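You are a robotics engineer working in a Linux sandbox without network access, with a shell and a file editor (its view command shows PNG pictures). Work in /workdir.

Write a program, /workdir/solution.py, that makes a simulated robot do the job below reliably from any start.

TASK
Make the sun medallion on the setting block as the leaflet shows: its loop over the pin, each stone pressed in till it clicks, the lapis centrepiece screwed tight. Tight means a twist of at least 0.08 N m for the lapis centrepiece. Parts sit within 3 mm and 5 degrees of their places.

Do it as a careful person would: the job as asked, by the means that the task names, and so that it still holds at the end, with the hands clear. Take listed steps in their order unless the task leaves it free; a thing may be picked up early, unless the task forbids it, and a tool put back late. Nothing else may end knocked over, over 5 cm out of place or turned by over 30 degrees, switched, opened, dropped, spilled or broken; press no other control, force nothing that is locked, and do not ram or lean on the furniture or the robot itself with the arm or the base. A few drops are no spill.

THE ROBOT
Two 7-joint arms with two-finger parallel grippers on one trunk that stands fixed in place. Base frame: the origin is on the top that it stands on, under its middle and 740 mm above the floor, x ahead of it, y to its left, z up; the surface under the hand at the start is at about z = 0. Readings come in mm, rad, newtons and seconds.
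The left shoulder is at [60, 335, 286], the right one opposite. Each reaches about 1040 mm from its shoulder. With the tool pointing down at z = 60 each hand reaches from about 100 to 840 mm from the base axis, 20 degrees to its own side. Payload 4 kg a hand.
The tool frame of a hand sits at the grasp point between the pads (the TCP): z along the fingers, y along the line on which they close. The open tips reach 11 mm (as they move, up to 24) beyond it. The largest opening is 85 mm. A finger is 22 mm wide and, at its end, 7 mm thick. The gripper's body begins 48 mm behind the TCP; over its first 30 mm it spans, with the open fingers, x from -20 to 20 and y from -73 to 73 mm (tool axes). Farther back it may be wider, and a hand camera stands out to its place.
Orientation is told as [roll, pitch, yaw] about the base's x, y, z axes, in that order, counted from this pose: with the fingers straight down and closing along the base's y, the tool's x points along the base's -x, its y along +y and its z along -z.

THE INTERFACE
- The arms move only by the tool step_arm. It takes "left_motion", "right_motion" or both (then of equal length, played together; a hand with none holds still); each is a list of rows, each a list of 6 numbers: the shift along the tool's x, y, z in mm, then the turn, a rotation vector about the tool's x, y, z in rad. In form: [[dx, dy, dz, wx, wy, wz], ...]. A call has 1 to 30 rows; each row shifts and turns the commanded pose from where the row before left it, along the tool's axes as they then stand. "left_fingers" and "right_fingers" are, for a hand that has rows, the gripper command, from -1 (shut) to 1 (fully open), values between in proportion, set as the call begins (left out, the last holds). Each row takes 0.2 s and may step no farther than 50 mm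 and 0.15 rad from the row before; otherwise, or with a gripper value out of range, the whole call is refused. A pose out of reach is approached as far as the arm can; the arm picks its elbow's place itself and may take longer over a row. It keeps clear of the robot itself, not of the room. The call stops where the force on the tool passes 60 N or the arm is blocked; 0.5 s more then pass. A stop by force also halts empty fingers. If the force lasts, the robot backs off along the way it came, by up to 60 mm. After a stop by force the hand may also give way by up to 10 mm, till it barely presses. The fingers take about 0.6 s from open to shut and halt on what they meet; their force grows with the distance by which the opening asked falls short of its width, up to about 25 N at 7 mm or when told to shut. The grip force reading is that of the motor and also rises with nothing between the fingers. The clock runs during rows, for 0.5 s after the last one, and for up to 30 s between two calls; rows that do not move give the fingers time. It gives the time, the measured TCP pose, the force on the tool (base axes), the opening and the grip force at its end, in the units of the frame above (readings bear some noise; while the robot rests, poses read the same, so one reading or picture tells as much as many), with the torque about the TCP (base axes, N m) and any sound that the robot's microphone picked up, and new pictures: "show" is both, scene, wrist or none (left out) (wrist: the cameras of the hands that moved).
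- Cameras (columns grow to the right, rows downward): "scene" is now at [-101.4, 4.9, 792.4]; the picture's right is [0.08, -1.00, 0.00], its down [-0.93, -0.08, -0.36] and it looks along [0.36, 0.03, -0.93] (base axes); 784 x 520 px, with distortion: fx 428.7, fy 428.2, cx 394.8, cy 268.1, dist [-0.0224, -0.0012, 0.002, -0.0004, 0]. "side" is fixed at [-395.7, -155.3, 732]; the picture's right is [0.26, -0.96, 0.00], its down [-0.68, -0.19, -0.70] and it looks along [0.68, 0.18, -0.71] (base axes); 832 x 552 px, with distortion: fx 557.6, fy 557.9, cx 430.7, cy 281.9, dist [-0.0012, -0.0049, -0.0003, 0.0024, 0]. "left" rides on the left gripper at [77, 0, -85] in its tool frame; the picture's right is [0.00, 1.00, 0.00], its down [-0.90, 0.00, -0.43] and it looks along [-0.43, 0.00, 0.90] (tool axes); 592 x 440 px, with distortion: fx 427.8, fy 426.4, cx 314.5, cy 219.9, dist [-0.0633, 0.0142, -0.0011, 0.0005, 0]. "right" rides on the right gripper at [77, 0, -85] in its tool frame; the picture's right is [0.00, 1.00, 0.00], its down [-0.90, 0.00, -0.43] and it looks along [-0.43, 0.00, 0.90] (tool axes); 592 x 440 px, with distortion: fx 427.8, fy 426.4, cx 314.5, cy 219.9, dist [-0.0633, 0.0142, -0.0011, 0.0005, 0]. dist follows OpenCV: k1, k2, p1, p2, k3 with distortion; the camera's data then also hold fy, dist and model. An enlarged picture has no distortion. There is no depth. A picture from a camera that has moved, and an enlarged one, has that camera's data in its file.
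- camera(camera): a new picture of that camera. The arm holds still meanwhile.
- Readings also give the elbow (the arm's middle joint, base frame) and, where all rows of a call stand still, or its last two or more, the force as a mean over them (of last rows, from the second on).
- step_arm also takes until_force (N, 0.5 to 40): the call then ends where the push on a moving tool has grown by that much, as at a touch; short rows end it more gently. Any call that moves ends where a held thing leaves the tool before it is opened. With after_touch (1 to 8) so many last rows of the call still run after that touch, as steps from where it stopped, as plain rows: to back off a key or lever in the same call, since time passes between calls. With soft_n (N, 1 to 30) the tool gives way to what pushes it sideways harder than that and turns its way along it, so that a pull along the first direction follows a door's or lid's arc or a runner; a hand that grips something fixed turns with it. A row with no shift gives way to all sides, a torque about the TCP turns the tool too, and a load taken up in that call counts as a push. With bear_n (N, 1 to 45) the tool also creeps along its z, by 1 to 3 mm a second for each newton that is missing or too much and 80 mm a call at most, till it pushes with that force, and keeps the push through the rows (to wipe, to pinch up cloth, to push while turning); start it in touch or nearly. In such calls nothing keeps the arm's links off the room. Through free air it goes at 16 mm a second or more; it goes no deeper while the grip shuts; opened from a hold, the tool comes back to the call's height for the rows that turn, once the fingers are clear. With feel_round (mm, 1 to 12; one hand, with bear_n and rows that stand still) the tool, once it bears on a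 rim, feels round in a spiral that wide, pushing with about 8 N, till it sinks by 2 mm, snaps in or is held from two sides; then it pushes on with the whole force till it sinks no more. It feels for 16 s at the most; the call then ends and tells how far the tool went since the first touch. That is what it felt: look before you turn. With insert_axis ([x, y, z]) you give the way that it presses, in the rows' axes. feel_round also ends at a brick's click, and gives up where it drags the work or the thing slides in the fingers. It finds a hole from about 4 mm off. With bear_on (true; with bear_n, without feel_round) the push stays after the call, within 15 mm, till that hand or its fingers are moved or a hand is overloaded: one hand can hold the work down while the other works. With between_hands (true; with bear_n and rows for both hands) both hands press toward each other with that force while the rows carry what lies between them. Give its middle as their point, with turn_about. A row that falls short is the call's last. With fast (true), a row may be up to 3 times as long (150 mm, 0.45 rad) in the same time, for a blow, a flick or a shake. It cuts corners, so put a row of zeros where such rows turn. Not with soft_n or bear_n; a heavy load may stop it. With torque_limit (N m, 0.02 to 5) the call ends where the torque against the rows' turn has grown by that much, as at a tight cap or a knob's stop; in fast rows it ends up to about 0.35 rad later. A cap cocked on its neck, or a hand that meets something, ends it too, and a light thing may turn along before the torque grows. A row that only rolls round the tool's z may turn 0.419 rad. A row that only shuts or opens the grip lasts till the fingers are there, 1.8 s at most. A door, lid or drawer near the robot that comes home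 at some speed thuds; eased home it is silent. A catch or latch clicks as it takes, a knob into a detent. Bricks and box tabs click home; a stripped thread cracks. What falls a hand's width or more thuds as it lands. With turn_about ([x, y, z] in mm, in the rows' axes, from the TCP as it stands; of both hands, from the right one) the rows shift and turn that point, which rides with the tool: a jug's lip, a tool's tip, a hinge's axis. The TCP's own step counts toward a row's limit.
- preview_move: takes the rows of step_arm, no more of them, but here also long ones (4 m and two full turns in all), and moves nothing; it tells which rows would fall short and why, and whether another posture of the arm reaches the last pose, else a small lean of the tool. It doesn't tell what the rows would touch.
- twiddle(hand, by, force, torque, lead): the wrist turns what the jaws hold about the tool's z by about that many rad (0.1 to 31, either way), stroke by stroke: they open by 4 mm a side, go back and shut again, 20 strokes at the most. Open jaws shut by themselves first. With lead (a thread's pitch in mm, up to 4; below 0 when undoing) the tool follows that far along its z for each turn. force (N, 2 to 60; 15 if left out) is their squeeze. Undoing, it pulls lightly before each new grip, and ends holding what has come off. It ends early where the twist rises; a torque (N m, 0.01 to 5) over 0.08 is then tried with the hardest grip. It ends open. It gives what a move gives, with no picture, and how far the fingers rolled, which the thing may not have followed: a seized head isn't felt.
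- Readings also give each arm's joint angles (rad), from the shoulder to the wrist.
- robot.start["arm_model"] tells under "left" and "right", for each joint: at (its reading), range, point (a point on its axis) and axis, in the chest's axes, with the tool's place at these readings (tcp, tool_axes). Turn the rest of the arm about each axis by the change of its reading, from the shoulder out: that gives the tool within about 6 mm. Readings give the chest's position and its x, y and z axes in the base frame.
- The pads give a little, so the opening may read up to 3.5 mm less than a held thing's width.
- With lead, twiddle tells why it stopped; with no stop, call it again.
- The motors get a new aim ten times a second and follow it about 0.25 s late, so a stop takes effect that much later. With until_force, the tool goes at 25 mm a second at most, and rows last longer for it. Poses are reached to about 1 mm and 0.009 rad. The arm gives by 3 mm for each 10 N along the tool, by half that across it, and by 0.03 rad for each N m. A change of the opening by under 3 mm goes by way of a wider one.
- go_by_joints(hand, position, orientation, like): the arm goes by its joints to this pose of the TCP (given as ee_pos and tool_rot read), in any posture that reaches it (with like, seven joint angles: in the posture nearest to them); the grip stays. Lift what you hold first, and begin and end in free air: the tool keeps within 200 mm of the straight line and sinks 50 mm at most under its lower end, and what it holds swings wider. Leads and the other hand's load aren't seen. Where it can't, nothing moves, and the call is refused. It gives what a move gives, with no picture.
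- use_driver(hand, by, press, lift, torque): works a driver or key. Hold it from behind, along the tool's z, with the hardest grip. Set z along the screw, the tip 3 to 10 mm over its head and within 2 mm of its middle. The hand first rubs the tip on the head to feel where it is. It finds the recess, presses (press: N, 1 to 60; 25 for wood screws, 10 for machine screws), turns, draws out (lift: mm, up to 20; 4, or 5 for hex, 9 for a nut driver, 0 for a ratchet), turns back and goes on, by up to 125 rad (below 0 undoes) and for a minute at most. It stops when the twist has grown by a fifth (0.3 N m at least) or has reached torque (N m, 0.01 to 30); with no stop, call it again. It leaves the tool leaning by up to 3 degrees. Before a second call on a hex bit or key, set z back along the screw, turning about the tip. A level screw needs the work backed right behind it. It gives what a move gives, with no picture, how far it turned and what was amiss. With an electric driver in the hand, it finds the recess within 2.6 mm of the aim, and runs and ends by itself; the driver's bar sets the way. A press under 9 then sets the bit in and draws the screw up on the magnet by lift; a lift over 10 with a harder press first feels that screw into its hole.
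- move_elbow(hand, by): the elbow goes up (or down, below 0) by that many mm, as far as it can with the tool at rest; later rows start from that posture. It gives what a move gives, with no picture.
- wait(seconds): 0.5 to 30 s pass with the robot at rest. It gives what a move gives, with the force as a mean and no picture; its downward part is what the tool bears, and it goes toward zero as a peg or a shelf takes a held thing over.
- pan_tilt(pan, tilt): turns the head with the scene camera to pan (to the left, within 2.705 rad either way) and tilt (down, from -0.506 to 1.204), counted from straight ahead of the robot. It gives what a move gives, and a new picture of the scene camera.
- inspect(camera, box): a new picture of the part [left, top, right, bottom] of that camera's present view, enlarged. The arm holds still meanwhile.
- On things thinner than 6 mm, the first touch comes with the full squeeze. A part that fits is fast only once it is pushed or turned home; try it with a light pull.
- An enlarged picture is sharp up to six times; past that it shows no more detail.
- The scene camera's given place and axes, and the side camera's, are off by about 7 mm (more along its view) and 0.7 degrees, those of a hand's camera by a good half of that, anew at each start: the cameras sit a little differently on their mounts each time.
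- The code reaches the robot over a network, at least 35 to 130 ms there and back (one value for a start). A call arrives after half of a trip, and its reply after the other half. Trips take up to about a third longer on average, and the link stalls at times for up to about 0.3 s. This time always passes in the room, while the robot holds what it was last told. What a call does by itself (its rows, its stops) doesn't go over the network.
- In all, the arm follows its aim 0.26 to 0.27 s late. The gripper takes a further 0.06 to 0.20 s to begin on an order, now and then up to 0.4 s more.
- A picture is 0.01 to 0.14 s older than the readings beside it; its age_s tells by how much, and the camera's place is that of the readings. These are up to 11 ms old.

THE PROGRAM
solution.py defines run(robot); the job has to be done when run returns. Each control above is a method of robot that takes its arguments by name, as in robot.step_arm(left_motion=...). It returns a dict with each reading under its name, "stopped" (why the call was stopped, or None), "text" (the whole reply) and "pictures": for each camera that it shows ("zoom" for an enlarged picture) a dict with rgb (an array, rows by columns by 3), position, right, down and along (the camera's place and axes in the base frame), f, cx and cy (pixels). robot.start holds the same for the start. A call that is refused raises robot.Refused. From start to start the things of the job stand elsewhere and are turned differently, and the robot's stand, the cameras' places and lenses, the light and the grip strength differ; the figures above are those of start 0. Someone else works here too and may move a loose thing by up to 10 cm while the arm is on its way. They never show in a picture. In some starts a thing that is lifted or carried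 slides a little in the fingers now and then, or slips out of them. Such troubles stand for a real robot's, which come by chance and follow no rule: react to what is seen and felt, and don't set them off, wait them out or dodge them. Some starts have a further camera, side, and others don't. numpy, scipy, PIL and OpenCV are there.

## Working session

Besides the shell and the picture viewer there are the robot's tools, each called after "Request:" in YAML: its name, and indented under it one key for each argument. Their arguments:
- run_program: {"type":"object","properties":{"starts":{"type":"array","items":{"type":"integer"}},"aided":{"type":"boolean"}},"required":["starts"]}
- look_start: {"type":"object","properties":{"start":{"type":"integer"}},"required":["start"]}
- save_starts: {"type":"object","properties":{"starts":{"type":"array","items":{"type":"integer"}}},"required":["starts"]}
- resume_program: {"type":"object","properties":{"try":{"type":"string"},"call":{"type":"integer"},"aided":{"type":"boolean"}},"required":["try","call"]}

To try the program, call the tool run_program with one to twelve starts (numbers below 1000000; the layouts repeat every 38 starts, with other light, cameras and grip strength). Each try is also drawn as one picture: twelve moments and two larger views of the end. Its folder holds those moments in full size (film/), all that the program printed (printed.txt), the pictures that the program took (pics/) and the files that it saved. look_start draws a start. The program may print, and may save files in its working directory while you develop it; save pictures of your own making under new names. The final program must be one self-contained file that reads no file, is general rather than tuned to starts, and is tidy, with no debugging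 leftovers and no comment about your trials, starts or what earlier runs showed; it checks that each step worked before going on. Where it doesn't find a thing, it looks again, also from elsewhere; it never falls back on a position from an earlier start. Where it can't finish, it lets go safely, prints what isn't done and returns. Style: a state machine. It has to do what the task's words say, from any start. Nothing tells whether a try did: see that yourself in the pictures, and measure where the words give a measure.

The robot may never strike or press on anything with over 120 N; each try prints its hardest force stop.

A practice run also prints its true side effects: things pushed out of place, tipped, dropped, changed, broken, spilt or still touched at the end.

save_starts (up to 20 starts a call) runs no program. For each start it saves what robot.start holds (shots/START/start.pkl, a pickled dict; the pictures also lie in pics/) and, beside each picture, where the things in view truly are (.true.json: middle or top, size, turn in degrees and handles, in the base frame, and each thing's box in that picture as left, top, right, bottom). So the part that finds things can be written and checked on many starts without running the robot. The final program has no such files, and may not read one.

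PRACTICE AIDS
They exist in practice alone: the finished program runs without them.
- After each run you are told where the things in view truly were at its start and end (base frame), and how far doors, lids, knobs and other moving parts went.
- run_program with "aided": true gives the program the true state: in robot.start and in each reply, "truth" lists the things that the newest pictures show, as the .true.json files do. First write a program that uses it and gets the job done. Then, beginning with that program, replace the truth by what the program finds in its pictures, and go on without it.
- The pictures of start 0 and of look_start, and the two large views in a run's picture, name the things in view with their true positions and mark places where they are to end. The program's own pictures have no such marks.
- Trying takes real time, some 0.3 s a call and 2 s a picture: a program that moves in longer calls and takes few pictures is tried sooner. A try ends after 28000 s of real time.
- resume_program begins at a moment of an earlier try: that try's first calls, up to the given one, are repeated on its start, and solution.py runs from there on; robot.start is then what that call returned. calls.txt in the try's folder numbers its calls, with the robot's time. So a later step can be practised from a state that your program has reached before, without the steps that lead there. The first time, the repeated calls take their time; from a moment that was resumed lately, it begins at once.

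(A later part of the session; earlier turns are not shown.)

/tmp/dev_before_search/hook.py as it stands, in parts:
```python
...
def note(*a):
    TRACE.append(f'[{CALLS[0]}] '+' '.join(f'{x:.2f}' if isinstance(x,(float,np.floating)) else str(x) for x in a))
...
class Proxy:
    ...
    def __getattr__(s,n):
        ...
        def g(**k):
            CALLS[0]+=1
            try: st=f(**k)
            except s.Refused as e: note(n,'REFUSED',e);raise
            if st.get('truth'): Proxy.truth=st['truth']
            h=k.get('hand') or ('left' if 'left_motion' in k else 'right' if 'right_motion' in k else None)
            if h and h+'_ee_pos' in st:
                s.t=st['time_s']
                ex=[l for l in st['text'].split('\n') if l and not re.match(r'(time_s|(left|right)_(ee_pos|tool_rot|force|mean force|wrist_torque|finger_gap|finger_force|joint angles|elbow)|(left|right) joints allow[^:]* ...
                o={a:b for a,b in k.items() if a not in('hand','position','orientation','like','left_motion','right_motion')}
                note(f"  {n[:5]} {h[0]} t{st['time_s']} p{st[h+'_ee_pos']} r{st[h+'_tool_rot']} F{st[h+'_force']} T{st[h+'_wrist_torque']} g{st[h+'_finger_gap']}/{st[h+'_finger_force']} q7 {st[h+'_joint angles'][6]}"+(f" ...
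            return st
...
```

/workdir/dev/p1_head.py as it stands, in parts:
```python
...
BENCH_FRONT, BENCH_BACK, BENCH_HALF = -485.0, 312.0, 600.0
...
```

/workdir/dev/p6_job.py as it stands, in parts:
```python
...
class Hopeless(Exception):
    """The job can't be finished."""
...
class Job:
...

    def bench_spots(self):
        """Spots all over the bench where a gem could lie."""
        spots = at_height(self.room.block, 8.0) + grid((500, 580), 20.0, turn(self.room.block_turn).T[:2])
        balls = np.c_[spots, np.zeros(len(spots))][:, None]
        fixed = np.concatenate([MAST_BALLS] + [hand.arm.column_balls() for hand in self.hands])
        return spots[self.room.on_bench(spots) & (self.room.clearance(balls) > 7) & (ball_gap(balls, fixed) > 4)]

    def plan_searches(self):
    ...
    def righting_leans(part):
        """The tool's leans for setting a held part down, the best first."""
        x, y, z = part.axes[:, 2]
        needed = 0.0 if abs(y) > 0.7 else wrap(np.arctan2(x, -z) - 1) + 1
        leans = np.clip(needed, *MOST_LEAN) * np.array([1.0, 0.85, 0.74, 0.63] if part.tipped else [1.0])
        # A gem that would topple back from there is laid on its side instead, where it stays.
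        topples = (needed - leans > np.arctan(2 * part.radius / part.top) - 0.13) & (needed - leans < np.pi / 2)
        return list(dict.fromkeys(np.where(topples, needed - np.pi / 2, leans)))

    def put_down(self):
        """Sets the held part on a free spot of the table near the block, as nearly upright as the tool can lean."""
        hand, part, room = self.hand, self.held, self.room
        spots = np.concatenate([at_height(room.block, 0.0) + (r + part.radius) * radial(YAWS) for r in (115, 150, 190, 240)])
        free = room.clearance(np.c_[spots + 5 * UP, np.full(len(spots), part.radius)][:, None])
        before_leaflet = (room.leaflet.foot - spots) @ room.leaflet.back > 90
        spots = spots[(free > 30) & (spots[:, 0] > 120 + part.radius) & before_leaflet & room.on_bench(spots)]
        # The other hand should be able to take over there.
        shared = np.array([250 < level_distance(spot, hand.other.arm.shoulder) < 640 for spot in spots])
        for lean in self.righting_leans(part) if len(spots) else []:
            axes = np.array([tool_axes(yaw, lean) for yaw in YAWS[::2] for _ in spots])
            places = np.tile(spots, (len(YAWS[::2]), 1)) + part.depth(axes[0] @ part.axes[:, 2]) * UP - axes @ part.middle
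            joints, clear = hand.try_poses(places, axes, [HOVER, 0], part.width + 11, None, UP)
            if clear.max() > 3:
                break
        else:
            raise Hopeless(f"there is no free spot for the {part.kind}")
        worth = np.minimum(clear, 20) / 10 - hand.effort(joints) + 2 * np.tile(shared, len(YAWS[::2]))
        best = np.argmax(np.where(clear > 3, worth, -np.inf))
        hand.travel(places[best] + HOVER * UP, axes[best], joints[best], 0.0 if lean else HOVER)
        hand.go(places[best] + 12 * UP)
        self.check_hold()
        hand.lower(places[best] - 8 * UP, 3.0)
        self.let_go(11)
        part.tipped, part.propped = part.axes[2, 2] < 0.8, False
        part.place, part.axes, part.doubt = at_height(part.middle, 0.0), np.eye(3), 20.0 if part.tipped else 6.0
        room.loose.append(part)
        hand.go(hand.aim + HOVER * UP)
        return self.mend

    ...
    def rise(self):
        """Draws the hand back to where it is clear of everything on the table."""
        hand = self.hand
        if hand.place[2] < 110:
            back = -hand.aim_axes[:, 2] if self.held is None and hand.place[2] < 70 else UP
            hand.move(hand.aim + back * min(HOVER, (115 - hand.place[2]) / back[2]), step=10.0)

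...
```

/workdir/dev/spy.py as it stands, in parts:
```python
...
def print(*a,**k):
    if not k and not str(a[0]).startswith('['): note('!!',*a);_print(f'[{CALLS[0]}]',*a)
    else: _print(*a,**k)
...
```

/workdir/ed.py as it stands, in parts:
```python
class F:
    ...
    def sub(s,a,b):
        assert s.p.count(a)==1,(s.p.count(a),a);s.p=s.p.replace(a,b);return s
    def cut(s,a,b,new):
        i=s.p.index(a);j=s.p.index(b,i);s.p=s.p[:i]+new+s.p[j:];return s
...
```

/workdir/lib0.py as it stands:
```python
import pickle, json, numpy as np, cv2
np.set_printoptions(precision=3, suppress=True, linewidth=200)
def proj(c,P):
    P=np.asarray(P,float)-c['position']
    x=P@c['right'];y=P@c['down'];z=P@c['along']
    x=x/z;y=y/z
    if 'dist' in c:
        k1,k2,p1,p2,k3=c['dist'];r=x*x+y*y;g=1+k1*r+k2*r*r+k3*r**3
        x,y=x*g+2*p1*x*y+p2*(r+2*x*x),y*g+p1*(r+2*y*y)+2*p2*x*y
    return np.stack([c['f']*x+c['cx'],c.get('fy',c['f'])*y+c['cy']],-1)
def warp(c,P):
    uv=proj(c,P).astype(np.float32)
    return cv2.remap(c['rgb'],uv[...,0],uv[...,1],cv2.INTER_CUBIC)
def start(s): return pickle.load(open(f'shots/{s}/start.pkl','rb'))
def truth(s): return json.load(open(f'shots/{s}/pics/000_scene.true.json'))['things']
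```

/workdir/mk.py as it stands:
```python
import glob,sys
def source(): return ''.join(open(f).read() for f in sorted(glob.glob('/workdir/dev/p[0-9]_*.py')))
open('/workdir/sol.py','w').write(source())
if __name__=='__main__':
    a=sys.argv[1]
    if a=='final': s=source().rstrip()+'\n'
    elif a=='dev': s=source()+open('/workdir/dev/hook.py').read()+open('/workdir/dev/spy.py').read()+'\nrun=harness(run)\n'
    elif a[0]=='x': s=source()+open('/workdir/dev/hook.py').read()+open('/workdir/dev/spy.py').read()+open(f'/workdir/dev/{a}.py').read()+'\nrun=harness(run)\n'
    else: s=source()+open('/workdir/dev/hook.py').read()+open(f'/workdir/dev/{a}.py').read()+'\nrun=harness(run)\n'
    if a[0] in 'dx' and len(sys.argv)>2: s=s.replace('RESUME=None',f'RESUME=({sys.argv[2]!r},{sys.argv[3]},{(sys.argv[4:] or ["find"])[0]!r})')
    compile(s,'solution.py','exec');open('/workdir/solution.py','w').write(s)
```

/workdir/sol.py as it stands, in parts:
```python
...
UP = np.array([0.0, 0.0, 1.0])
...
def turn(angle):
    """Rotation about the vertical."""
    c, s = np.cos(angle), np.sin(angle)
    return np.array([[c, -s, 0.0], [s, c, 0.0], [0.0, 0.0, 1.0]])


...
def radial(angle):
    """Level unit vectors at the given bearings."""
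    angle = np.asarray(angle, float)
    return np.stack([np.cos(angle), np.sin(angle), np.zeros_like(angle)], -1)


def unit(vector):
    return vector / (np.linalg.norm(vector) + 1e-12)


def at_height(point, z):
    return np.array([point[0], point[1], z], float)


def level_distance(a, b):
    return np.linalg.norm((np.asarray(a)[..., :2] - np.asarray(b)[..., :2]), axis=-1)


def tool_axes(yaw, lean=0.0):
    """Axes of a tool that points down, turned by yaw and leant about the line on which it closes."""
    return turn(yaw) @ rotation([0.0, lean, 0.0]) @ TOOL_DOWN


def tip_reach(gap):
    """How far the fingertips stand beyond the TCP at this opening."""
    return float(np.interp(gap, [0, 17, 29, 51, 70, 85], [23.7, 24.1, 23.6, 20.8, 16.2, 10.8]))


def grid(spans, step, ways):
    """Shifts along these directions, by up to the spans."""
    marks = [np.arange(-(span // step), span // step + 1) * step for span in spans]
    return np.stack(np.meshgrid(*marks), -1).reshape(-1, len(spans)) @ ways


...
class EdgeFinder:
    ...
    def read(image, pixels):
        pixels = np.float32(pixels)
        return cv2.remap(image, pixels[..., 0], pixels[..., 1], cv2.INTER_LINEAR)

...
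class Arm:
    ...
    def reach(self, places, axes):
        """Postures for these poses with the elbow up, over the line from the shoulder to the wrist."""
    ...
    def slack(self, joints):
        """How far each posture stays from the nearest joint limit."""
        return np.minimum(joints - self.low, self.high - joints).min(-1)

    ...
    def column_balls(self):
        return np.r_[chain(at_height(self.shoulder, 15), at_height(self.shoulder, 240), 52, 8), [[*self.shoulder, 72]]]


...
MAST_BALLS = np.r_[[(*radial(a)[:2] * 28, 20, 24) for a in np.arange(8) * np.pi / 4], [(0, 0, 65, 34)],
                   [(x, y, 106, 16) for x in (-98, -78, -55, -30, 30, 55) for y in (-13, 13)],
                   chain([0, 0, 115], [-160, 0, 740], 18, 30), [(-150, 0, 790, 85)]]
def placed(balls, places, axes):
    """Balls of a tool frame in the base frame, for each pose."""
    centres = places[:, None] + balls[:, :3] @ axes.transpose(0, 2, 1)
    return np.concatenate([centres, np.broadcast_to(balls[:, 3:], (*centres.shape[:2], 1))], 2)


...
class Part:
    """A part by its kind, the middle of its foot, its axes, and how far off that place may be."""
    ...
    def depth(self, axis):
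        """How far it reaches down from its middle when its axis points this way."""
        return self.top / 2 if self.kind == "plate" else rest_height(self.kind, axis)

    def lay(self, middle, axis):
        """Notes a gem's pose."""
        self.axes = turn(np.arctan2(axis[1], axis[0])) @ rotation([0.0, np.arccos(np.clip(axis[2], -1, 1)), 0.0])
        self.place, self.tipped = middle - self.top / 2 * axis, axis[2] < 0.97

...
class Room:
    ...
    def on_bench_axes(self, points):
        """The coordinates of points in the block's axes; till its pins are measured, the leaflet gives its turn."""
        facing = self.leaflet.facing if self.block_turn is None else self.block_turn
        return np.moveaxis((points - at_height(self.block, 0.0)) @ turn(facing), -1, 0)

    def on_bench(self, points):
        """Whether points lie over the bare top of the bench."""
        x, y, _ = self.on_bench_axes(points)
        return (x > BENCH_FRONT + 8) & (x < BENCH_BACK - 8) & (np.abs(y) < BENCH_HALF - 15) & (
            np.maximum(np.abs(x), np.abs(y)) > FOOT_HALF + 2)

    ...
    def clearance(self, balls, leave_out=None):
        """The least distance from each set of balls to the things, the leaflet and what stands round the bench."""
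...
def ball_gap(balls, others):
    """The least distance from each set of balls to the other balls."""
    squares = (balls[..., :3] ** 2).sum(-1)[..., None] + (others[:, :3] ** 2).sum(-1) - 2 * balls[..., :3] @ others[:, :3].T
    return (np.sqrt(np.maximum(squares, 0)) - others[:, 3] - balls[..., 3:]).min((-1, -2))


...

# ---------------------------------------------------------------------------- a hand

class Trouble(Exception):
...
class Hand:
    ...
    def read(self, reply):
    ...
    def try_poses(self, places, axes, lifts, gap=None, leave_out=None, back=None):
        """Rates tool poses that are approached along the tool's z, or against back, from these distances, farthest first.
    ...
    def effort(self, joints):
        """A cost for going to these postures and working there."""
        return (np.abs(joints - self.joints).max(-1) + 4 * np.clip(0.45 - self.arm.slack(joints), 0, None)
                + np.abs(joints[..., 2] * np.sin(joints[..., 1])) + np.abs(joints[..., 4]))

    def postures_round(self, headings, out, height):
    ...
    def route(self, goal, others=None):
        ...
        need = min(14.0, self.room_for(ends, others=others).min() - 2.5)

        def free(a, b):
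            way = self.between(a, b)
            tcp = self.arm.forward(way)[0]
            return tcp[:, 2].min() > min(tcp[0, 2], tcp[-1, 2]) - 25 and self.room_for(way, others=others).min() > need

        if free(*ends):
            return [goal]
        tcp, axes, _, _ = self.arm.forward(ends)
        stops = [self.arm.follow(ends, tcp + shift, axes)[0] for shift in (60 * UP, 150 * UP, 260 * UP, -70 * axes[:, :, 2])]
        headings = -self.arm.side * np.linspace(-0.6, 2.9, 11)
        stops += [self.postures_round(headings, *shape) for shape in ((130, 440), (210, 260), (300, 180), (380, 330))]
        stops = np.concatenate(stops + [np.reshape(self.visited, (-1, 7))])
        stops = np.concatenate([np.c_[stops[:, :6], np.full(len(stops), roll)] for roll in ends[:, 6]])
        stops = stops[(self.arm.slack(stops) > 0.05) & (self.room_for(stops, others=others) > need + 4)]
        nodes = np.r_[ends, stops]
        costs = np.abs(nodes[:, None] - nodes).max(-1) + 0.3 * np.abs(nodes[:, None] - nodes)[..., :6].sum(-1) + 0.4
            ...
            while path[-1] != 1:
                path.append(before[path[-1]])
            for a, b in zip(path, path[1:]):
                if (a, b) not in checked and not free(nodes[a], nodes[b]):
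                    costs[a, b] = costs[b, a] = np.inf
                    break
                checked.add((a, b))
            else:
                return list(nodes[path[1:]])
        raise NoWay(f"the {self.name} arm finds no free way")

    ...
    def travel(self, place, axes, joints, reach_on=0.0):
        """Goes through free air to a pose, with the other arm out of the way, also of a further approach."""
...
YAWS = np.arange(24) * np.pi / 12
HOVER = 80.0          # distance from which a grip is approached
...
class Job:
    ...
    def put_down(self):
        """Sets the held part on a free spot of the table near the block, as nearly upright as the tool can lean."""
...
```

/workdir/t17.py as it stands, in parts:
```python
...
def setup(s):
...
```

```bash
cd /workdir && cat > t56.py <<'E'
from t17 import *
def feas(job,hand,lean,kind,radii,xmin):
    room=job.room;part=Part(kind,np.zeros(3),1.);part.lay(np.array([4.,0,tip_reach(part.width)-part.radius+2]),np.array([1.,0,0]))
    spots = np.concatenate([at_height(room.block, 0.0) + (r + part.radius) * radial(YAWS) for r in radii])
    free = room.clearance(np.c_[spots + 5 * UP, np.full(len(spots), part.radius)][:, None])
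    before_leaflet = (room.leaflet.foot - spots) @ room.leaflet.back > 90
    spots = spots[(free > 30) & (spots[:, 0] > xmin + part.radius) & before_leaflet & room.on_bench(spots)]
    axes = np.array([tool_axes(yaw, lean) for yaw in YAWS[::2] for _ in spots])
    places = np.tile(spots, (len(YAWS[::2]), 1)) + part.depth(axes[0] @ part.axes[:, 2]) * UP - axes @ part.middle
    joints, clear = hand.try_poses(places, axes, [HOVER, 0], part.width + 11, None, UP)
    sw=np.abs(joints[:,2]*np.sin(joints[:,1]))
    return (clear>3).sum(),((clear>3)&(sw<0.6)).sum()
for s in range(int(sys.argv[1]),38,2):
    job=setup(s);room=job.room
    pl=room.loose.pop();pl.place=room.block;room.plate=pl
    out=''
    for h in job.hands:
        out+=' '+h.name[0]+':'+' '.join('%d/%d'%feas(job,h,l,'lapis',(115,150,190,240),120) for l in (1.35,1.15,0.9))
    print(s,room.block[:2],'%.0f'%np.degrees(room.block_turn),out,flush=True)
E
(python3 t56.py 0 > /tmp/a0 &  python3 t56.py 1 > /tmp/a1; wait); cat /tmp/a0 /tmp/a1 | sort -n
```

```text
0 [279.1  19.6] -44  l:0/0 30/28 67/61 r:0/0 21/19 43/42
1 [431.7  68. ] 4  l:0/0 46/45 111/103 r:0/0 44/34 104/81
2 [430.8  65.1] 3  l:0/0 35/32 97/89 r:0/0 41/35 89/69
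3 [313.  -13.4] -46  l:0/0 33/31 71/62 r:0/0 17/17 47/46
4 [284.4  62. ] -2  l:0/0 1/1 17/14 r:0/0 4/2 30/23
5 [383.2  13.5] 0  l:0/0 26/24 71/63 r:0/0 30/27 86/71
6 [283.7 109.6] 0  l:0/0 1/1 24/19 r:0/0 8/6 40/33
7 [430.4 -35.2] -1  l:0/0 52/46 105/92 r:0/0 36/33 104/90
8 [284.5 163.5] -2  l:0/0 1/1 6/6 r:0/0 8/5 18/11
9 [431.7  61.8] 0  l:0/0 35/29 96/86 r:0/0 39/36 94/75
10 [435.8  64.1] 0  l:0/0 45/41 118/107 r:0/0 46/40 110/84
11 [436.   65.2] -1  l:0/0 51/43 126/113 r:0/0 53/44 119/91
12 [282.4  61.4] 4  l:0/0 0/0 9/6 r:0/0 4/2 21/16
13 [380.3  16.1] -1  l:0/0 36/35 102/93 r:0/0 29/24 106/89
14 [432.   61.6] 2  l:0/0 45/42 113/103 r:0/0 49/45 111/89
15 [383.9 -85.7] -1  l:0/0 39/36 91/77 r:0/0 28/26 94/84
16 [332.8 165.7] 0  l:0/0 1/1 20/19 r:0/0 12/8 36/24
17 [233.7 114.6] 2  l:0/0 1/1 11/9 r:0/0 4/3 20/14
18 [385.   12.8] -5  l:0/0 29/21 80/73 r:0/0 27/22 75/62
19 [331.2 -36.8] 1  l:0/0 15/11 58/49 r:0/0 7/5 37/30
20 [284.2 160.3] 1  l:0/0 5/5 20/17 r:0/0 8/6 32/23
21 [182.4  15.9] 3  l:0/0 0/0 0/0 r:0/0 0/0 1/1
22 [428.6 -31.8] 0  l:0/0 54/51 111/98 r:0/0 39/34 109/94
23 [436.8 -34.5] -2  l:0/0 42/36 101/82 r:0/0 33/31 102/89
24 [335.  211.7] 1  l:0/0 12/12 48/45 r:0/0 17/14 51/37
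25 [318.7 -15.2] -44  l:0/0 35/32 82/69 r:0/0 22/22 54/50
26 [431.6 -32. ] 1  l:0/0 73/68 136/120 r:0/0 47/41 126/110
27 [333.6 111.3] 0  l:0/0 8/7 47/42 r:0/0 26/17 71/54
28 [436.3 -36.3] 1  l:0/0 42/39 98/88 r:0/0 44/41 112/96
29 [281.  20.] -45  l:0/0 20/17 41/37 r:0/0 11/9 30/29
30 [432.   63.1] 0  l:0/0 47/40 131/119 r:0/0 57/48 127/101
31 [429.9  61.9] -1  l:0/0 47/41 110/98 r:0/0 44/42 103/82
32 [380.6 -81.2] 1  l:0/0 42/36 89/76 r:0/0 26/25 88/78
33 [430.8 -36.2] -1  l:0/0 54/48 114/98 r:0/0 39/36 109/96
34 [283.3 161.8] -1  l:0/0 3/3 19/17 r:0/0 7/5 33/22
35 [211.1 -47.5] -45  l:0/0 7/7 42/41 r:0/0 12/12 36/36
36 [433.4 -35.9] 1  l:0/0 62/56 117/101 r:0/0 45/40 115/101
37 [330.3 165.1] 0  l:0/0 17/16 54/50 r:0/0 24/16 57/41
```

```bash
cd /workdir && cat > t56.py <<'E'
from t17 import *
def feas(job,hand,lean,kind,radii):
    room=job.room;part=Part(kind,np.zeros(3),1.);part.lay(np.array([-4.,0,tip_reach(part.width)-part.radius+2]),np.array([1.,0,0]))
    spots = np.concatenate([at_height(room.block, 0.0) + (r + part.radius) * radial(YAWS) for r in radii])
    balls=np.c_[spots + 5 * UP, np.full(len(spots), part.radius)][:, None]
    fixed = np.concatenate([MAST_BALLS] + [hand.arm.column_balls() for hand in job.hands])
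    before_leaflet = (room.leaflet.foot - spots) @ room.leaflet.back > 90
    x,y,_=room.on_bench_axes(spots)
    spots = spots[(room.clearance(balls) > 30) & (ball_gap(balls,fixed)>75) & before_leaflet & (x>BENCH_FRONT+80)&(abs(y)<BENCH_HALF-80)]
    heads=np.arctan2(*(hand.arm.shoulder-spots).T[1::-1])
    off=0.2*np.arange(-3,4)
    axes = np.array([tool_axes(h+o, lean) for o in off for h in heads])
    places = np.tile(spots, (len(off), 1)) + part.depth(axes[0] @ part.axes[:, 2]) * UP - axes @ part.middle
    joints, clear = hand.try_poses(places, axes, [HOVER, 0], part.width + 11, None, UP)
    sw=np.abs(joints[:,2]*np.sin(joints[:,1]));ok=(clear>3)&(sw<0.6)
    return ok.reshape(len(off),-1).any(0).sum(),ok.sum()
for s in [[4,8,16,20,34,0],[6,12,17,21,35,19]][int(sys.argv[1])]:
    job=setup(s);room=job.room
    pl=room.loose.pop();pl.place=room.block;room.plate=pl
    out='';t0=time.time()
    for h in job.hands:
        out+=' '+h.name[0]+':'+' '.join('%d/%d'%feas(job,h,l,'lapis',(115,150,190,240,300,370)) for l in (1.35,1.25,1.15,0.9))
    print(s,room.block[:2],'%.0f'%np.degrees(room.block_turn),out,'%.1f'%(time.time()-t0),flush=True)
E
(python3 t56.py 0 > /tmp/a0 &  python3 t56.py 1 > /tmp/a1; wait); cat /tmp/a0 /tmp/a1 | sort -n; sed -n 1,120p dev/p1_head.py
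```

```text
6 [283.7 109.6] 0  l:0/0 4/10 9/22 10/29 r:0/0 8/18 9/24 12/34 0.4
12 [282.4  61.4] 4  l:0/0 4/12 5/20 7/25 r:0/0 3/6 5/12 8/25 0.3
17 [233.7 114.6] 2  l:0/0 2/2 5/10 6/14 r:0/0 7/12 8/15 11/27 0.3
19 [331.2 -36.8] 1  l:0/0 10/29 12/36 12/42 r:0/0 11/29 11/39 15/54 0.4
21 [182.4  15.9] 3  l:0/0 1/1 1/1 3/4 r:0/0 3/4 3/3 9/17 0.3
35 [211.1 -47.5] -45  l:0/0 2/2 2/3 2/3 r:0/0 8/25 14/48 22/73 0.3
"""Assembles the sun medallion: plate on the setting block, eight stones, lapis centrepiece.

Lengths are in mm and angles in rad, in the robot's base frame unless said otherwise.
"""
from functools import cached_property, partial

import cv2
import numpy as np
from scipy.ndimage import binary_fill_holes, map_coordinates
from scipy.optimize import least_squares
from scipy.sparse.csgraph import dijkstra
from scipy.spatial.transform import Rotation

# ---------------------------------------------------------------------------- the parts

BLOCK_TOP, BLOCK_RADIUS, BLOCK_UNDERSIDE = 46.0, 71.1, 28.0
PEDESTAL_RADIUS, FOOT_HALF, FOOT_TOP = 53.0, 60.0, 7.5
PIN_TOP = BLOCK_TOP + 8.4
PINS = ((62.0, 0.0), (52.5, np.radians(101.25)), (52.5, np.radians(-101.25)))  # radius, bearing; loop pin first

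PLATE_RADIUS, PLATE_REACH, PLATE_EDGE = 49.5, 69.5, 2.6
LONG_RAY, SHORT_RAY = (68.45, 5.6, 0.5), (61.45, 5.7, 0.5)  # tip radius, half widths at r = 47 and at the tip
LOOP_AT, LOOP_OUTER, LOOP_INNER = 62.0, 7.3, 4.1
SEAT_CIRCLE, SEAT_FLOOR, SEAT_RIM = 36.4, 3.0, 7.3
HUB_TOP, STUD_TOP, THREAD_START = 13.0, 20.0, 18.5

# A gem's profile as (radius, height); the fourth point is where its colour begins above the metal base.
STONE_PROFILE = np.array([(7.3, 0), (8, 1), (8, 4.6), (7.75, 4.6),
                          (7.75, 11.2), (7.2, 12.6), (5.9, 13.6), (3.5, 14.6), (0, 15)])
LAPIS_PROFILE = np.array([(13.6, 0), (13.9, 1), (13.9, 9.6), (13, 9.6),
                          (13, 14), (12, 16.2), (9.8, 17.9), (5.8, 19.4), (0, 20)])
LAPIS_HOLE = 4.0     # radius of the mouth of its thread

TIGHT_TORQUE = 0.15  # N m; at least 0.08 is asked for

# The leaflet's steps in their order: the stone, and its seat's bearing from the loop in degrees.
SEATS = (("carnelian", 22.5), ("carnelian", -22.5), ("howlite", 67.5), ("howlite", -67.5),
         ("turquoise", 112.5), ("turquoise", -112.5), ("amethyst", 157.5), ("amethyst", -157.5))

# Direction of each gem's tint against grey, as the angle of (log red/green, log blue/green) in degrees.
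HUES = {"carnelian": -12, "amethyst": 58, "lapis": 106, "turquoise": 179}
BRASS_HUE = -75

LEAFLET_HALF, LEAFLET_RUN, LEAFLET_TOP, LEAFLET_DEPTH = 210.0, 134.0, 265.0, 193.0
LEAFLET_LIP = 7.0   # how far the card's foot stands out before its bright face

# The bench to which the block is screwed, in the block's axes (x toward the loop pin). A wall runs behind it,
# shelves stand at its left end and another bench, with things on it, at its right.
BENCH_FRONT, BENCH_BACK, BENCH_HALF = -485.0, 312.0, 600.0
SHELVES_FRONT, NEIGHBOUR_TOP = -170.0, 300.0

# ---------------------------------------------------------------------------- the robot

TOOL_DOWN = np.diag([-1.0, 1.0, -1.0])
UP = np.array([0.0, 0.0, 1.0])
FULL_GAP = 85.0
CAMERA_AT = np.array([77.0, 0.0, -85.0])  # a hand's camera in its tool frame, and its right, down and along
CAMERA_AXES = np.array([[0.0, 1.0, 0.0], [-0.902, 0.0, -0.432], [-0.432, 0.0, 0.902]]).T


# ---------------------------------------------------------------------------- geometry

def turn(angle):
    """Rotation about the vertical."""
    c, s = np.cos(angle), np.sin(angle)
    return np.array([[c, -s, 0.0], [s, c, 0.0], [0.0, 0.0, 1.0]])


def rotation(vector):
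    return Rotation.from_rotvec(vector).as_matrix()


def slant_to(axis):
    """The shortest rotation that takes the vertical to this axis."""
    return rotation(unit(np.cross(UP, axis)) * np.arccos(np.clip(axis[2], -1, 1)))


def wrap(angle):
    return (angle + np.pi) % (2 * np.pi) - np.pi


def radial(angle):
    """Level unit vectors at the given bearings."""
    angle = np.asarray(angle, float)
    return np.stack([np.cos(angle), np.sin(angle), np.zeros_like(angle)], -1)


def unit(vector):
    return vector / (np.linalg.norm(vector) + 1e-12)


def at_height(point, z):
    return np.array([point[0], point[1], z], float)


def level_distance(a, b):
    return np.linalg.norm((np.asarray(a)[..., :2] - np.asarray(b)[..., :2]), axis=-1)


def tool_axes(yaw, lean=0.0):
    """Axes of a tool that points down, turned by yaw and leant about the line on which it closes."""
    return turn(yaw) @ rotation([0.0, lean, 0.0]) @ TOOL_DOWN


def tip_reach(gap):
    """How far the fingertips stand beyond the TCP at this opening."""
    return float(np.interp(gap, [0, 17, 29, 51, 70, 85], [23.7, 24.1, 23.6, 20.8, 16.2, 10.8]))


def grid(spans, step, ways):
    """Shifts along these directions, by up to the spans."""
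    marks = [np.arange(-(span // step), span // step + 1) * step for span in spans]
    return np.stack(np.meshgrid(*marks), -1).reshape(-1, len(spans)) @ ways


def chain(start, end, radius, count):
    """Balls (x, y, z, radius) along a line."""
    return np.c_[np.linspace(start, end, count), np.full(count, float(radius))]

Traceback (most recent call last):
  File "/workdir/t56.py", line 1, in <module>
    from t17 import *
  File "/workdir/t17.py", line 4, in <module>
    from t11 import Fake
  File "/workdir/t11.py", line 4, in <module>
    np.set_printoptions(precision=1,suppress=True,linewidth=200)
    ^^
NameError: name 'np' is not defined
```

```bash
cd /workdir && rm -rf dev_bak3 && cp -r dev dev_bak3 && cat ed.py && python3 - <<'E'
from ed import F
with F('p5') as f:
    f.sub('''# ---------------------------------------------------------------------------- a hand
''','''def swing(postures):
    """How far the elbow stands out sideways from over the line between shoulder and wrist, as an angle."""
    return np.abs(postures[..., 2] * np.sin(postures[..., 1]))


def in_runs(way):
    """The stops along a way of postures. Where the wrist gets straight, only short runs keep the robot on the way."""
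    counts = [1 + int(np.abs(b - a).max() / 0.6) * (min(a[5], b[5]) < 0.4) for a, b in zip(way, way[1:])]
    return [stop for a, b, count in zip(way, way[1:], counts) for stop in np.linspace(a, b, count + 1)[1:]]


# ---------------------------------------------------------------------------- a hand
''')
    f.sub('''        return (np.abs(joints - self.joints).max(-1) + 4 * np.clip(0.45 - self.arm.slack(joints), 0, None)
                + np.abs(joints[..., 2] * np.sin(joints[..., 1])) + np.abs(joints[..., 4]))
''','''        return (np.abs(joints - self.joints).max(-1) + 4 * np.clip(0.45 - self.arm.slack(joints), 0, None)
                + swing(joints) + np.abs(joints[..., 4]))
''')
    f.sub("            return [goal]\n","            return in_runs(ends)\n")
    f.sub("                return list(nodes[path[1:]])\n","                return in_runs(nodes[path])\n")
with F('p6') as f:
    f.sub('''            back = -hand.aim_axes[:, 2] if self.held is None and hand.place[2] < 70 else UP
''','''            steep = hand.aim_axes[2, 2] < -0.8
            back = -hand.aim_axes[:, 2] if self.held is None and hand.place[2] < 70 and steep else UP
''')
    f.sub('''        return list(dict.fromkeys(np.where(topples, needed - np.pi / 2, leans)))
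''','''        return list(dict.fromkeys([*np.where(topples, needed - np.pi / 2, leans), 0.0]))

    def free_spots(self, part):
        """Free spots of the bench round the block, well away from its edges, and how many hands can grip at each."""
        room, yaws = self.room, YAWS[::4]
        radii = part.radius + np.array([115, 150, 190, 240, 300, 370])
        spots = np.concatenate([at_height(room.block, 5.0) + radius * radial(YAWS) for radius in radii])
        balls = np.c_[spots, np.full(len(spots), part.radius)][:, None]
        x, y, _ = room.on_bench_axes(spots)
        spots = spots[(room.clearance(balls) > 30) & (ball_gap(balls, self.fixed_balls()) > 60) & (x > BENCH_FRONT + 130)
                      & (np.abs(y) < BENCH_HALF - 130) & ((room.leaflet.foot - spots) @ room.leaflet.back > 90)]
        places, axes = np.tile(spots + 25 * UP, (len(yaws), 1)), np.array([tool_axes(yaw) for yaw in yaws for _ in spots])
        clear = [hand.try_poses(places, axes, [HOVER, 0], part.width + 11)[1] for hand in self.hands]
        hands = ((np.reshape(clear, (2, len(yaws), -1)) > 5).sum(1) > 2).sum(0)
        return spots[hands > 0] - 5 * UP, hands[hands > 0]
''')
    f.cut('''        spots = np.concatenate([at_height(room.block, 0.0) + (r + part.radius)''','''        hand.travel(places[best] + HOVER * UP, axes[best], joints[best], 0.0 if lean''','''        spots, hands = self.free_spots(part)
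        headings = np.arctan2(*(hand.arm.shoulder - spots).T[1::-1])
        for lean in self.righting_leans(part) if len(spots) else []:
            # A tool that leans far has to point away from the shoulder, or the elbow swings out.
            turns = 0.2 * np.arange(-3, 4) if lean > 0.65 else YAWS[::2]
            axes = np.array([tool_axes(heading + angle, lean) for angle in turns for heading in headings])
            places = np.tile(spots, (len(turns), 1)) + part.depth(axes[0] @ part.axes[:, 2]) * UP - axes @ part.middle
            joints, clear = hand.try_poses(places, axes, [HOVER, 0], part.width + 11, None, UP)
            good = (clear > 3) & (swing(joints) < 0.6)
            if good.any():
                break
        else:
            raise Hopeless(f"there is no free spot for the {part.kind}")
        handy = 2 * hands - level_distance(spots, room.block) / 120
        worth = np.minimum(clear, 20) / 10 - hand.effort(joints) + np.tile(handy, len(turns))
        best = np.argmax(np.where(good, worth, -np.inf))
''')
    f.sub('''    def bench_spots(self):
''','''    def fixed_balls(self):
        """Balls that cover the parts of the robot that stand on the bench."""
        return np.concatenate([MAST_BALLS] + [hand.arm.column_balls() for hand in self.hands])

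    def bench_spots(self):
''')
    f.sub('''        fixed = np.concatenate([MAST_BALLS] + [hand.arm.column_balls() for hand in self.hands])
        return spots[self.room.on_bench(spots) & (self.room.clearance(balls) > 7) & (ball_gap(balls, fixed) > 4)]
''','''        return spots[self.room.on_bench(spots) & (self.room.clearance(balls) > 7) & (ball_gap(balls, self.fixed_balls()) > 4)]
''')
E
grep -n "def put_down" -A34 dev/p6_job.py; cat dev/spy.py
```

```text
class F:
    def __init__(s,n):
        import glob
        s.f=glob.glob(f'/workdir/dev/{n}*.py')[0];s.p=open(s.f).read()
    def sub(s,a,b):
        assert s.p.count(a)==1,(s.p.count(a),a);s.p=s.p.replace(a,b);return s
    def cut(s,a,b,new):
        i=s.p.index(a);j=s.p.index(b,i);s.p=s.p[:i]+new+s.p[j:];return s
    def __enter__(s): return s
    def __exit__(s,e,*a):
        if e is None: open(s.f,'w').write(s.p)
602:    def put_down(self):
603-        """Sets the held part on a free spot of the table near the block, as nearly upright as the tool can lean."""
604-        hand, part, room = self.hand, self.held, self.room
605-        spots, hands = self.free_spots(part)
606-        headings = np.arctan2(*(hand.arm.shoulder - spots).T[1::-1])
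607-        for lean in self.righting_leans(part) if len(spots) else []:
608-            # A tool that leans far has to point away from the shoulder, or the elbow swings out.
609-            turns = 0.2 * np.arange(-3, 4) if lean > 0.65 else YAWS[::2]
610-            axes = np.array([tool_axes(heading + angle, lean) for angle in turns for heading in headings])
611-            places = np.tile(spots, (len(turns), 1)) + part.depth(axes[0] @ part.axes[:, 2]) * UP - axes @ part.middle
612-            joints, clear = hand.try_poses(places, axes, [HOVER, 0], part.width + 11, None, UP)
613-            good = (clear > 3) & (swing(joints) < 0.6)
614-            if good.any():
615-                break
616-        else:
617-            raise Hopeless(f"there is no free spot for the {part.kind}")
618-        handy = 2 * hands - level_distance(spots, room.block) / 120
619-        worth = np.minimum(clear, 20) / 10 - hand.effort(joints) + np.tile(handy, len(turns))
620-        best = np.argmax(np.where(good, worth, -np.inf))
621-        hand.travel(places[best] + HOVER * UP, axes[best], joints[best], 0.0 if lean else HOVER)
622-        hand.go(places[best] + 12 * UP)
623-        self.check_hold()
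624-        hand.lower(places[best] - 8 * UP, 3.0)
625-        self.let_go(11)
626-        part.tipped, part.propped = part.axes[2, 2] < 0.8, False
627-        part.place, part.axes, part.doubt = at_height(part.middle, 0.0), np.eye(3), 20.0 if part.tipped else 6.0
628-        room.loose.append(part)
629-        hand.go(hand.aim + HOVER * UP)
630-        return self.mend
631-
632-    # ------------------------------------------------------------------------ the leaflet's steps
633-
634-    def step_done(self):
635-        self.steps.pop(0)
636-        return self.next_step()
SNAPS=set()
def _spy(name):
    f=getattr(Job,name)
    def g(self,*a,**k):
        name in('mend','find','sweep','guess') or note('==',name,self.steps[0] if self.steps else '',*a)
        if name in('find','inspect') and CALLS[0] not in SNAPS: snap(self);SNAPS.add(CALLS[0])
        return f(self,*a,**k)
    g.__name__=name;setattr(Job,name,g)
def snap(job):
    import io
    class P(pickle.Pickler):
        def persistent_id(s,o): return 'robot' if o is job.robot else None
    b=io.BytesIO();P(b).dump(_plain(job,{}));open(f'job{CALLS[0]}.pkl','wb').write(b.getvalue())
def _plain(o,memo):
    if isinstance(o,(Job,Hand,Room,Part,Leaflet,Grip,Arm)):
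        if id(o) not in memo:
            d=memo[id(o)]={'__class':type(o).__name__};d.update({k:_plain(v,memo) for k,v in o.__dict__.items() if k not in('survey','searches','first_looks','views','mishaps')})
        return memo[id(o)]
    if isinstance(o,list): return [_plain(v,memo) for v in o]
    return o
def _rich(o,memo):
    if isinstance(o,dict) and '__class' in o:
        if id(o) not in memo:
            x=memo[id(o)]=object.__new__(globals()[o['__class']]);x.__dict__.update({k:_rich(v,memo) for k,v in o.items() if k!='__class'});x.views=[]
        return memo[id(o)]
    if isinstance(o,list): return [_rich(v,memo) for v in o]
    return o
for _n in 'survey calibrate find approach grasp put_down lay_plate carry_gem press_stone start_thread tighten inspect recover give_up peer_at look_from_head press_home search_block search_plate check_plate take_stray unscrew sweep guess mend'.split():
    if hasattr(Job,_n): _spy(_n)
def _f(x):
    if isinstance(x,np.ndarray) and x.shape==(3,3): return np.degrees(Rotation.from_matrix(x).as_euler('xyz'))
    if isinstance(x,(tuple,list)): return '('+' '.join(str(_f(y)) for y in x)+')'
    if isinstance(x,(float,np.floating)): return round(float(x),3)
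    if isinstance(x,Leaflet): return f'{x.foot} {np.degrees(x.facing):.1f}'
    if isinstance(x,Grip): return f'{x.hand.name} {x.place} {_f(x.axes@TOOL_DOWN)} gap {x.gap}'
    return x
def _tell(name,cls=None):
    f=getattr(cls,name) if cls else globals()[name]
    def g(*a,**k):
        r=f(*a,**k);note('     >',name,_f(r));return r
    if cls: setattr(cls,name,g)
    else: globals()[name]=g
for _n in 'find_leaflet find_block find_plate find_loop find_stray pose_plate find_gems fit_plate fit_mount find_pins fit_gem pose_gem kind_at'.split(): _tell(_n)
for _n in 'choose_grip misfit foot_height press_on'.split(): _tell(_n,Job)
_hv=Job.head_view
def _headv(self,picture,*a,**k):
    p=dict(picture);p['rgb']=cv2.imencode('.png',p['rgb'])[1];LOG.append(dict(tag='head',call=CALLS[0],hand='scene',place=np.zeros(3),picture=p));note('   pic',len(LOG)-1,'head');return _hv(self,picture,*a,**k)
Job.head_view=_headv
_print=print
def print(*a,**k):
    if not k and not str(a[0]).startswith('['): note('!!',*a);_print(f'[{CALLS[0]}]',*a)
    else: _print(*a,**k)
RESUME=None
if RESUME:
    def run(robot):
        folder,call,state=RESUME
        class U(pickle.Unpickler):
            def persistent_load(s,i): return robot
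        job=_rich(U(open(f'/workdir/runs/{folder}/job{call}.pkl','rb')).load(),{});CALLS[0]=call
        fresh=pickle.load(open(f'/workdir/runs/{folder}/first.pkl','rb'));robot.start=fresh
        new=Job(robot)
        for o,n in [(job,new),(job.room,new.room)]+list(zip(job.hands,new.hands)):
            for k,v in n.__dict__.items(): o.__dict__.setdefault(k,v)
        job.room.outlines=[o for o in job.room.outlines if isinstance(o,Part)];job.phantoms=[o for o in job.phantoms if isinstance(o,Part)]
        if job.steps: job.plan_searches()
        job.survey=getattr(job,state);job.work()
else:
    _run=run
    def run(robot):
        pickle.dump(dict(robot.start),open('first.pkl','wb'));_run(robot)
```

```bash
cd /workdir && python3 - <<'E'
p=open('dev/hook.py').read()
if 'STRAY' not in p:
    p=p.replace("                s.t=st['time_s']\n","                s.t=st['time_s']\n                if 'like' in k and not st['stopped'] and np.abs(np.array(k['like'])-st[h+'_joint angles']).max()>0.3: note('STRAY',np.array(k['like']),st[h+'_joint angles'])\n")
    open('dev/hook.py','w').write(p)
E
cat > t57.py <<'E'
from t17 import *
import copy
class Done(Exception): pass
for s in range(int(sys.argv[1]),38,2):
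    job=setup(s);room=job.room
    pl=room.loose.pop();pl.place=room.block;room.plate=pl
    out='';t0=time.time()
    for h in job.hands:
        out+=' '+h.name[0]+':'
        for kind,ax in(('lapis',[1.,0,0]),('howlite',[0.15,0,1.]),('plate',[0,0,-1.]),('amethyst',[-0.35,0,-0.94])):
            for x in job.hands: x.refused=[];x.in_the_way=[];x.load=np.zeros((0,4))
            job.hand=h;a=tool_axes(np.arctan2(*(h.arm.shoulder-room.block)[1::-1]));p=room.block+90*UP
            h.gap=h.robot.st[h.name+'_finger_gap']=16.
            try: h.travel(p,a,h.arm.reach(p,a)[0][0])
            except Trouble as e: out+='<pre>'
            part=Part(kind,np.zeros(3),1.);part.lay(np.array([-4.*(ax[2]>-0.5),0,tip_reach(part.width)-min(part.radius,10)+2]),unit(np.array(ax)))
            job.held=part;h.load=placed(part.balls(),part.place[None],part.axes[None])[0]
            def go(place,*a,**k): raise Done
            h.go=go;n=len(h.robot.log)
            try: job.put_down()
            except Done: out+=f' {np.arctan2(h.axes[2,0],-h.axes[2,2]):.2f}/{level_distance(h.place,room.block):.0f}/{len(h.robot.log)-n}'
            except (Trouble,Hopeless) as e: out+=f' <{str(e)[-14:]}>'
    print(s,out,'%.0fs'%(time.time()-t0),flush=True)
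E
python3 mk.py dev; (python3 t57.py 0 > /tmp/a0 & sleep 3; python3 t57.py 1 > /tmp/a1; wait); cat /tmp/a0 /tmp/a1 | sort -n
```

```text
0  l: 1.15/302/4 0.00/159/1 0.00/220/1 -0.36/156/1 r: 1.15/302/4 0.00/127/1 0.00/184/1 -0.36/129/1 3s
1  l: 1.15/374/4 0.00/119/1 0.00/220/1 -0.36/153/1 r: 1.15/195/4 0.00/119/1 0.00/184/1 -0.36/153/1 3s
2  l: 1.15/374/4 0.00/119/1 0.00/185/1 -0.36/153/1 r: 1.15/195/4 0.00/126/1 0.00/184/1 -0.36/157/1 3s
3  l: 1.15/257/4 0.00/126/1 0.00/219/1 -0.36/153/1 r: 1.15/301/4 0.00/126/1 0.00/219/1 -0.36/128/1 3s
4  l: 1.15/372/3 0.00/126/1 0.00/440/2 -0.36/129/1 r: 1.15/242/4 0.00/119/1 0.00/259/1 -0.36/153/1 2s
5  l: 1.15/243/4 0.00/119/1 0.00/185/1 -0.36/154/1 r: 1.15/243/4 0.00/126/1 0.00/184/1 -0.36/128/1 3s
6  l: 1.15/242/4 0.00/161/1 0.00/259/1 -0.36/127/1 r: 1.15/243/4 0.00/119/1 < for the plate> -0.36/154/1 2s
7  l: 1.15/197/4 0.00/119/1 0.00/185/1 -0.36/153/1 r: 1.15/244/4 0.00/126/1 0.00/184/1 -0.36/153/1 2s
8  l: 1.15/371/4 0.00/162/1 0.00/369/2 -0.36/157/1 r: 1.15/195/5 0.00/156/1 < for the plate> -0.36/152/1 2s
9  l: 1.15/303/4 0.00/119/1 0.00/309/1 -0.36/155/1 r: 1.15/193/4 0.00/126/1 0.00/310/1 -0.36/152/1 2s
10  l: 1.15/246/4 0.00/157/1 0.00/220/1 -0.36/153/1 r: 1.15/195/4 0.00/126/1 0.00/219/1 -0.36/157/1 2s
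11  l: 1.15/242/4 0.00/119/1 0.00/220/1 -0.36/154/1 r: 1.15/193/4 0.00/126/1 0.00/219/1 -0.36/153/1 3s
12  l: 1.15/372/3 0.00/127/1 0.00/369/2 -0.36/127/1 r: 1.15/243/4 0.00/119/1 < for the plate> -0.36/192/1 1s
13  l: 1.15/243/4 0.00/127/1 0.00/185/1 -0.36/153/1 r: 1.15/243/4 0.00/126/1 0.00/184/1 -0.36/126/1 3s
14  l: 1.15/303/4 0.00/119/1 0.00/185/1 -0.36/153/1 r: 1.15/195/4 0.00/126/1 0.00/184/1 -0.36/153/1 3s
15  l: 1.15/194/4 0.00/126/1 0.00/184/1 -0.36/153/1 r: 1.15/303/4 0.00/161/1 0.00/219/1 -0.36/155/1 3s
16  l: 1.15/372/4 0.00/201/1 0.00/440/1 -0.36/155/1 r: 1.15/195/4 0.00/119/1 0.00/185/1 -0.36/153/1 2s
17  l: 1.15/302/4 0.00/126/1 0.00/439/2 -0.36/127/1 r: 1.15/242/4 0.00/119/1 0.00/310/3 -0.36/153/1 3s
18  l: 1.15/305/4 0.00/160/1 0.00/184/1 -0.36/154/1 r: 1.15/243/4 0.00/119/1 0.00/219/1 -0.36/154/1 3s
19  l: 1.15/242/4 0.00/126/1 0.00/309/2 -0.36/153/1 r: 1.15/303/4 0.00/126/1 0.00/219/1 -0.36/154/1 3s
20  l: 1.15/302/5 0.00/127/1 0.00/439/3 -0.36/127/1 r: 1.15/195/5 0.00/119/1 < for the plate> -0.36/152/1 3s
21  l: 1.15/301/4 0.00/126/1 0.00/369/3 -0.36/128/1 r: 1.15/301/5 0.00/126/1 < for the plate> -0.36/129/1 5s
22  l: 1.15/245/4 0.00/119/1 0.00/185/1 -0.36/153/1 r: 1.15/244/4 0.00/126/1 0.00/184/1 -0.36/154/1 3s
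23  l: 1.15/194/4 0.00/127/1 0.00/260/1 -0.36/156/1 r: 1.15/303/4 0.00/119/1 0.00/259/1 -0.36/193/1 2s
24  l: 1.15/371/5 0.00/201/1 0.00/369/1 -0.36/157/1 r: 1.15/242/4 0.00/155/1 0.00/370/1 -0.36/153/1 3s
25  l: 1.15/257/4 0.00/157/1 0.00/219/1 -0.36/156/1 r: 1.15/301/4 0.00/127/1 0.00/219/1 -0.36/161/1 2s
26  l: 1.15/243/4 0.00/119/1 0.00/185/1 -0.36/153/1 r: 1.15/244/4 0.00/126/1 0.00/184/1 -0.36/154/1 3s
27  l: 1.15/373/4 0.00/159/1 0.00/369/1 -0.36/160/1 r: 1.15/194/4 0.00/127/1 0.00/219/2 -0.36/153/1 2s
28  l: 1.15/195/4 0.00/119/1 0.00/185/1 -0.36/153/1 r: 1.15/305/4 0.00/119/1 0.00/184/1 -0.36/153/1 3s
29  l: 1.15/302/5 0.00/159/1 0.00/259/1 -0.36/155/1 r: 1.15/302/4 0.00/162/1 0.00/259/1 -0.36/162/1 2s
30  l: 1.15/303/4 0.00/119/1 0.00/220/1 -0.36/153/1 r: 1.15/195/4 0.00/119/1 0.00/219/1 -0.36/153/1 3s
31  l: 1.15/303/4 0.00/119/1 0.00/185/1 -0.36/153/1 r: 1.15/195/4 0.00/126/1 0.00/184/1 -0.36/153/1 3s
32  l: 1.15/194/4 0.00/126/1 0.00/185/1 -0.36/153/1 r: 1.15/303/4 0.00/126/1 0.00/184/1 -0.36/128/1 2s
33  l: 1.15/194/4 0.00/119/1 0.00/185/1 -0.36/153/1 r: 1.15/244/4 0.00/126/1 0.00/184/1 -0.36/153/1 3s
34  l: 1.15/371/4 0.00/160/1 0.00/369/2 -0.36/162/1 r: 1.15/195/5 0.00/119/1 < for the plate> -0.36/152/1 2s
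35  l: 1.00/194/4 0.00/158/1 0.00/369/1 -0.36/155/1 r: 1.15/371/3 0.00/126/1 0.00/184/1 -0.36/128/1 2s
36  l: 1.15/245/4 0.00/119/1 0.00/185/1 -0.36/153/1 r: 1.15/305/4 0.00/119/1 0.00/184/1 -0.36/153/1 3s
37  l: 1.15/374/4 0.00/126/1 0.00/185/1 -0.36/127/1 r: 1.15/242/4 0.00/119/1 0.00/185/1 -0.36/153/1 3s
```

```bash
cd /workdir && python3 - <<'E'
from ed import F
with F('p6') as f:
    f.sub('''        room, yaws = self.room, YAWS[::4]
        radii = part.radius + np.array([115, 150, 190, 240, 300, 370])
        spots = np.concatenate([at_height(room.block, 5.0) + radius * radial(YAWS) for radius in radii])
        balls = np.c_[spots, np.full(len(spots), part.radius)][:, None]
        x, y, _ = room.on_bench_axes(spots)
        spots = spots[(room.clearance(balls) > 30) & (ball_gap(balls, self.fixed_balls()) > 60) & (x > BENCH_FRONT + 130)
                      & (np.abs(y) < BENCH_HALF - 130) & ((room.leaflet.foot - spots) @ room.leaflet.back > 90)]
''','''        room, yaws, reach = self.room, YAWS[::4], part.radius + (8 if part.kind == "plate" else 30)
        spots = at_height(room.block, 5.0) + grid((400, 400), 36.0, turn(room.block_turn).T[:2])
        balls = np.c_[spots, np.full(len(spots), reach)][:, None]
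        free = (room.clearance(balls) > 0) & (ball_gap(balls, self.fixed_balls()) > 20)
        spots = spots[free & (room.on_bench_axes(spots)[0] > BENCH_FRONT + 130) & (level_distance(spots, room.block) > 120)
                      & ((room.leaflet.foot - spots) @ room.leaflet.back > 90)]
''')
E
python3 mk.py dev; (python3 t57.py 0 > /tmp/a0 & sleep 3; python3 t57.py 1 > /tmp/a1; wait); cat /tmp/a0 /tmp/a1 | sort -n | awk 'NR%3==0 || /</'
```

```text
2  l: 1.15/322/4 0.00/143/1 0.00/148/1 -0.36/156/1 r: 1.15/206/4 0.00/147/1 0.00/148/1 -0.36/133/1 7s
5  l: 1.15/277/4 0.00/142/1 0.00/148/1 -0.36/156/1 r: 1.15/241/4 0.00/151/1 0.00/148/1 -0.36/133/1 6s
8  l: 1.15/312/5 0.00/165/1 0.00/308/1 -0.36/152/1 r: 1.15/185/4 0.00/151/1 0.00/148/2 -0.36/155/1 4s
11  l: 1.15/278/4 0.00/143/1 0.00/180/1 -0.36/156/1 r: 1.15/205/4 0.00/148/1 0.00/184/1 -0.36/147/1 7s
14  l: 1.15/277/4 0.00/143/1 0.00/148/1 -0.36/143/1 r: 1.15/206/4 0.00/147/1 0.00/148/1 -0.36/133/1 7s
17  l: 1.15/386/3 0.00/152/1 0.00/274/1 -0.36/134/1 r: 1.15/240/4 0.00/126/1 0.00/148/1 -0.36/142/1 3s
20  l: 1.15/312/5 0.00/147/1 0.00/360/1 -0.36/133/1 r: 1.15/217/5 0.00/126/1 0.00/194/2 -0.36/142/1 4s
23  l: 1.15/287/4 0.00/163/1 0.00/216/1 -0.36/179/1 r: 1.15/277/4 0.00/182/1 0.00/231/1 -0.36/177/1 7s
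26  l: 1.15/266/4 0.00/142/1 0.00/148/1 -0.36/144/1 r: 1.15/242/4 0.00/151/1 0.00/148/1 -0.36/133/1 9s
29  l: 1.15/385/5 0.00/181/1 0.00/216/1 -0.36/175/1 r: 1.15/275/4 0.00/150/1 0.00/216/1 -0.36/149/1 7s
32  l: 1.15/209/4 0.00/126/1 0.00/148/1 -0.36/143/1 r: 1.15/349/4 0.00/151/1 0.00/148/1 -0.36/156/1 6s
35  l: 1.15/430/6 0.00/142/1 0.00/194/1 -0.36/148/1 r: 1.15/342/3 0.00/133/1 0.00/194/1 -0.36/135/1 9s
```

```bash
cd /workdir && python3 mk.py x6
```

```text
(no output)
```

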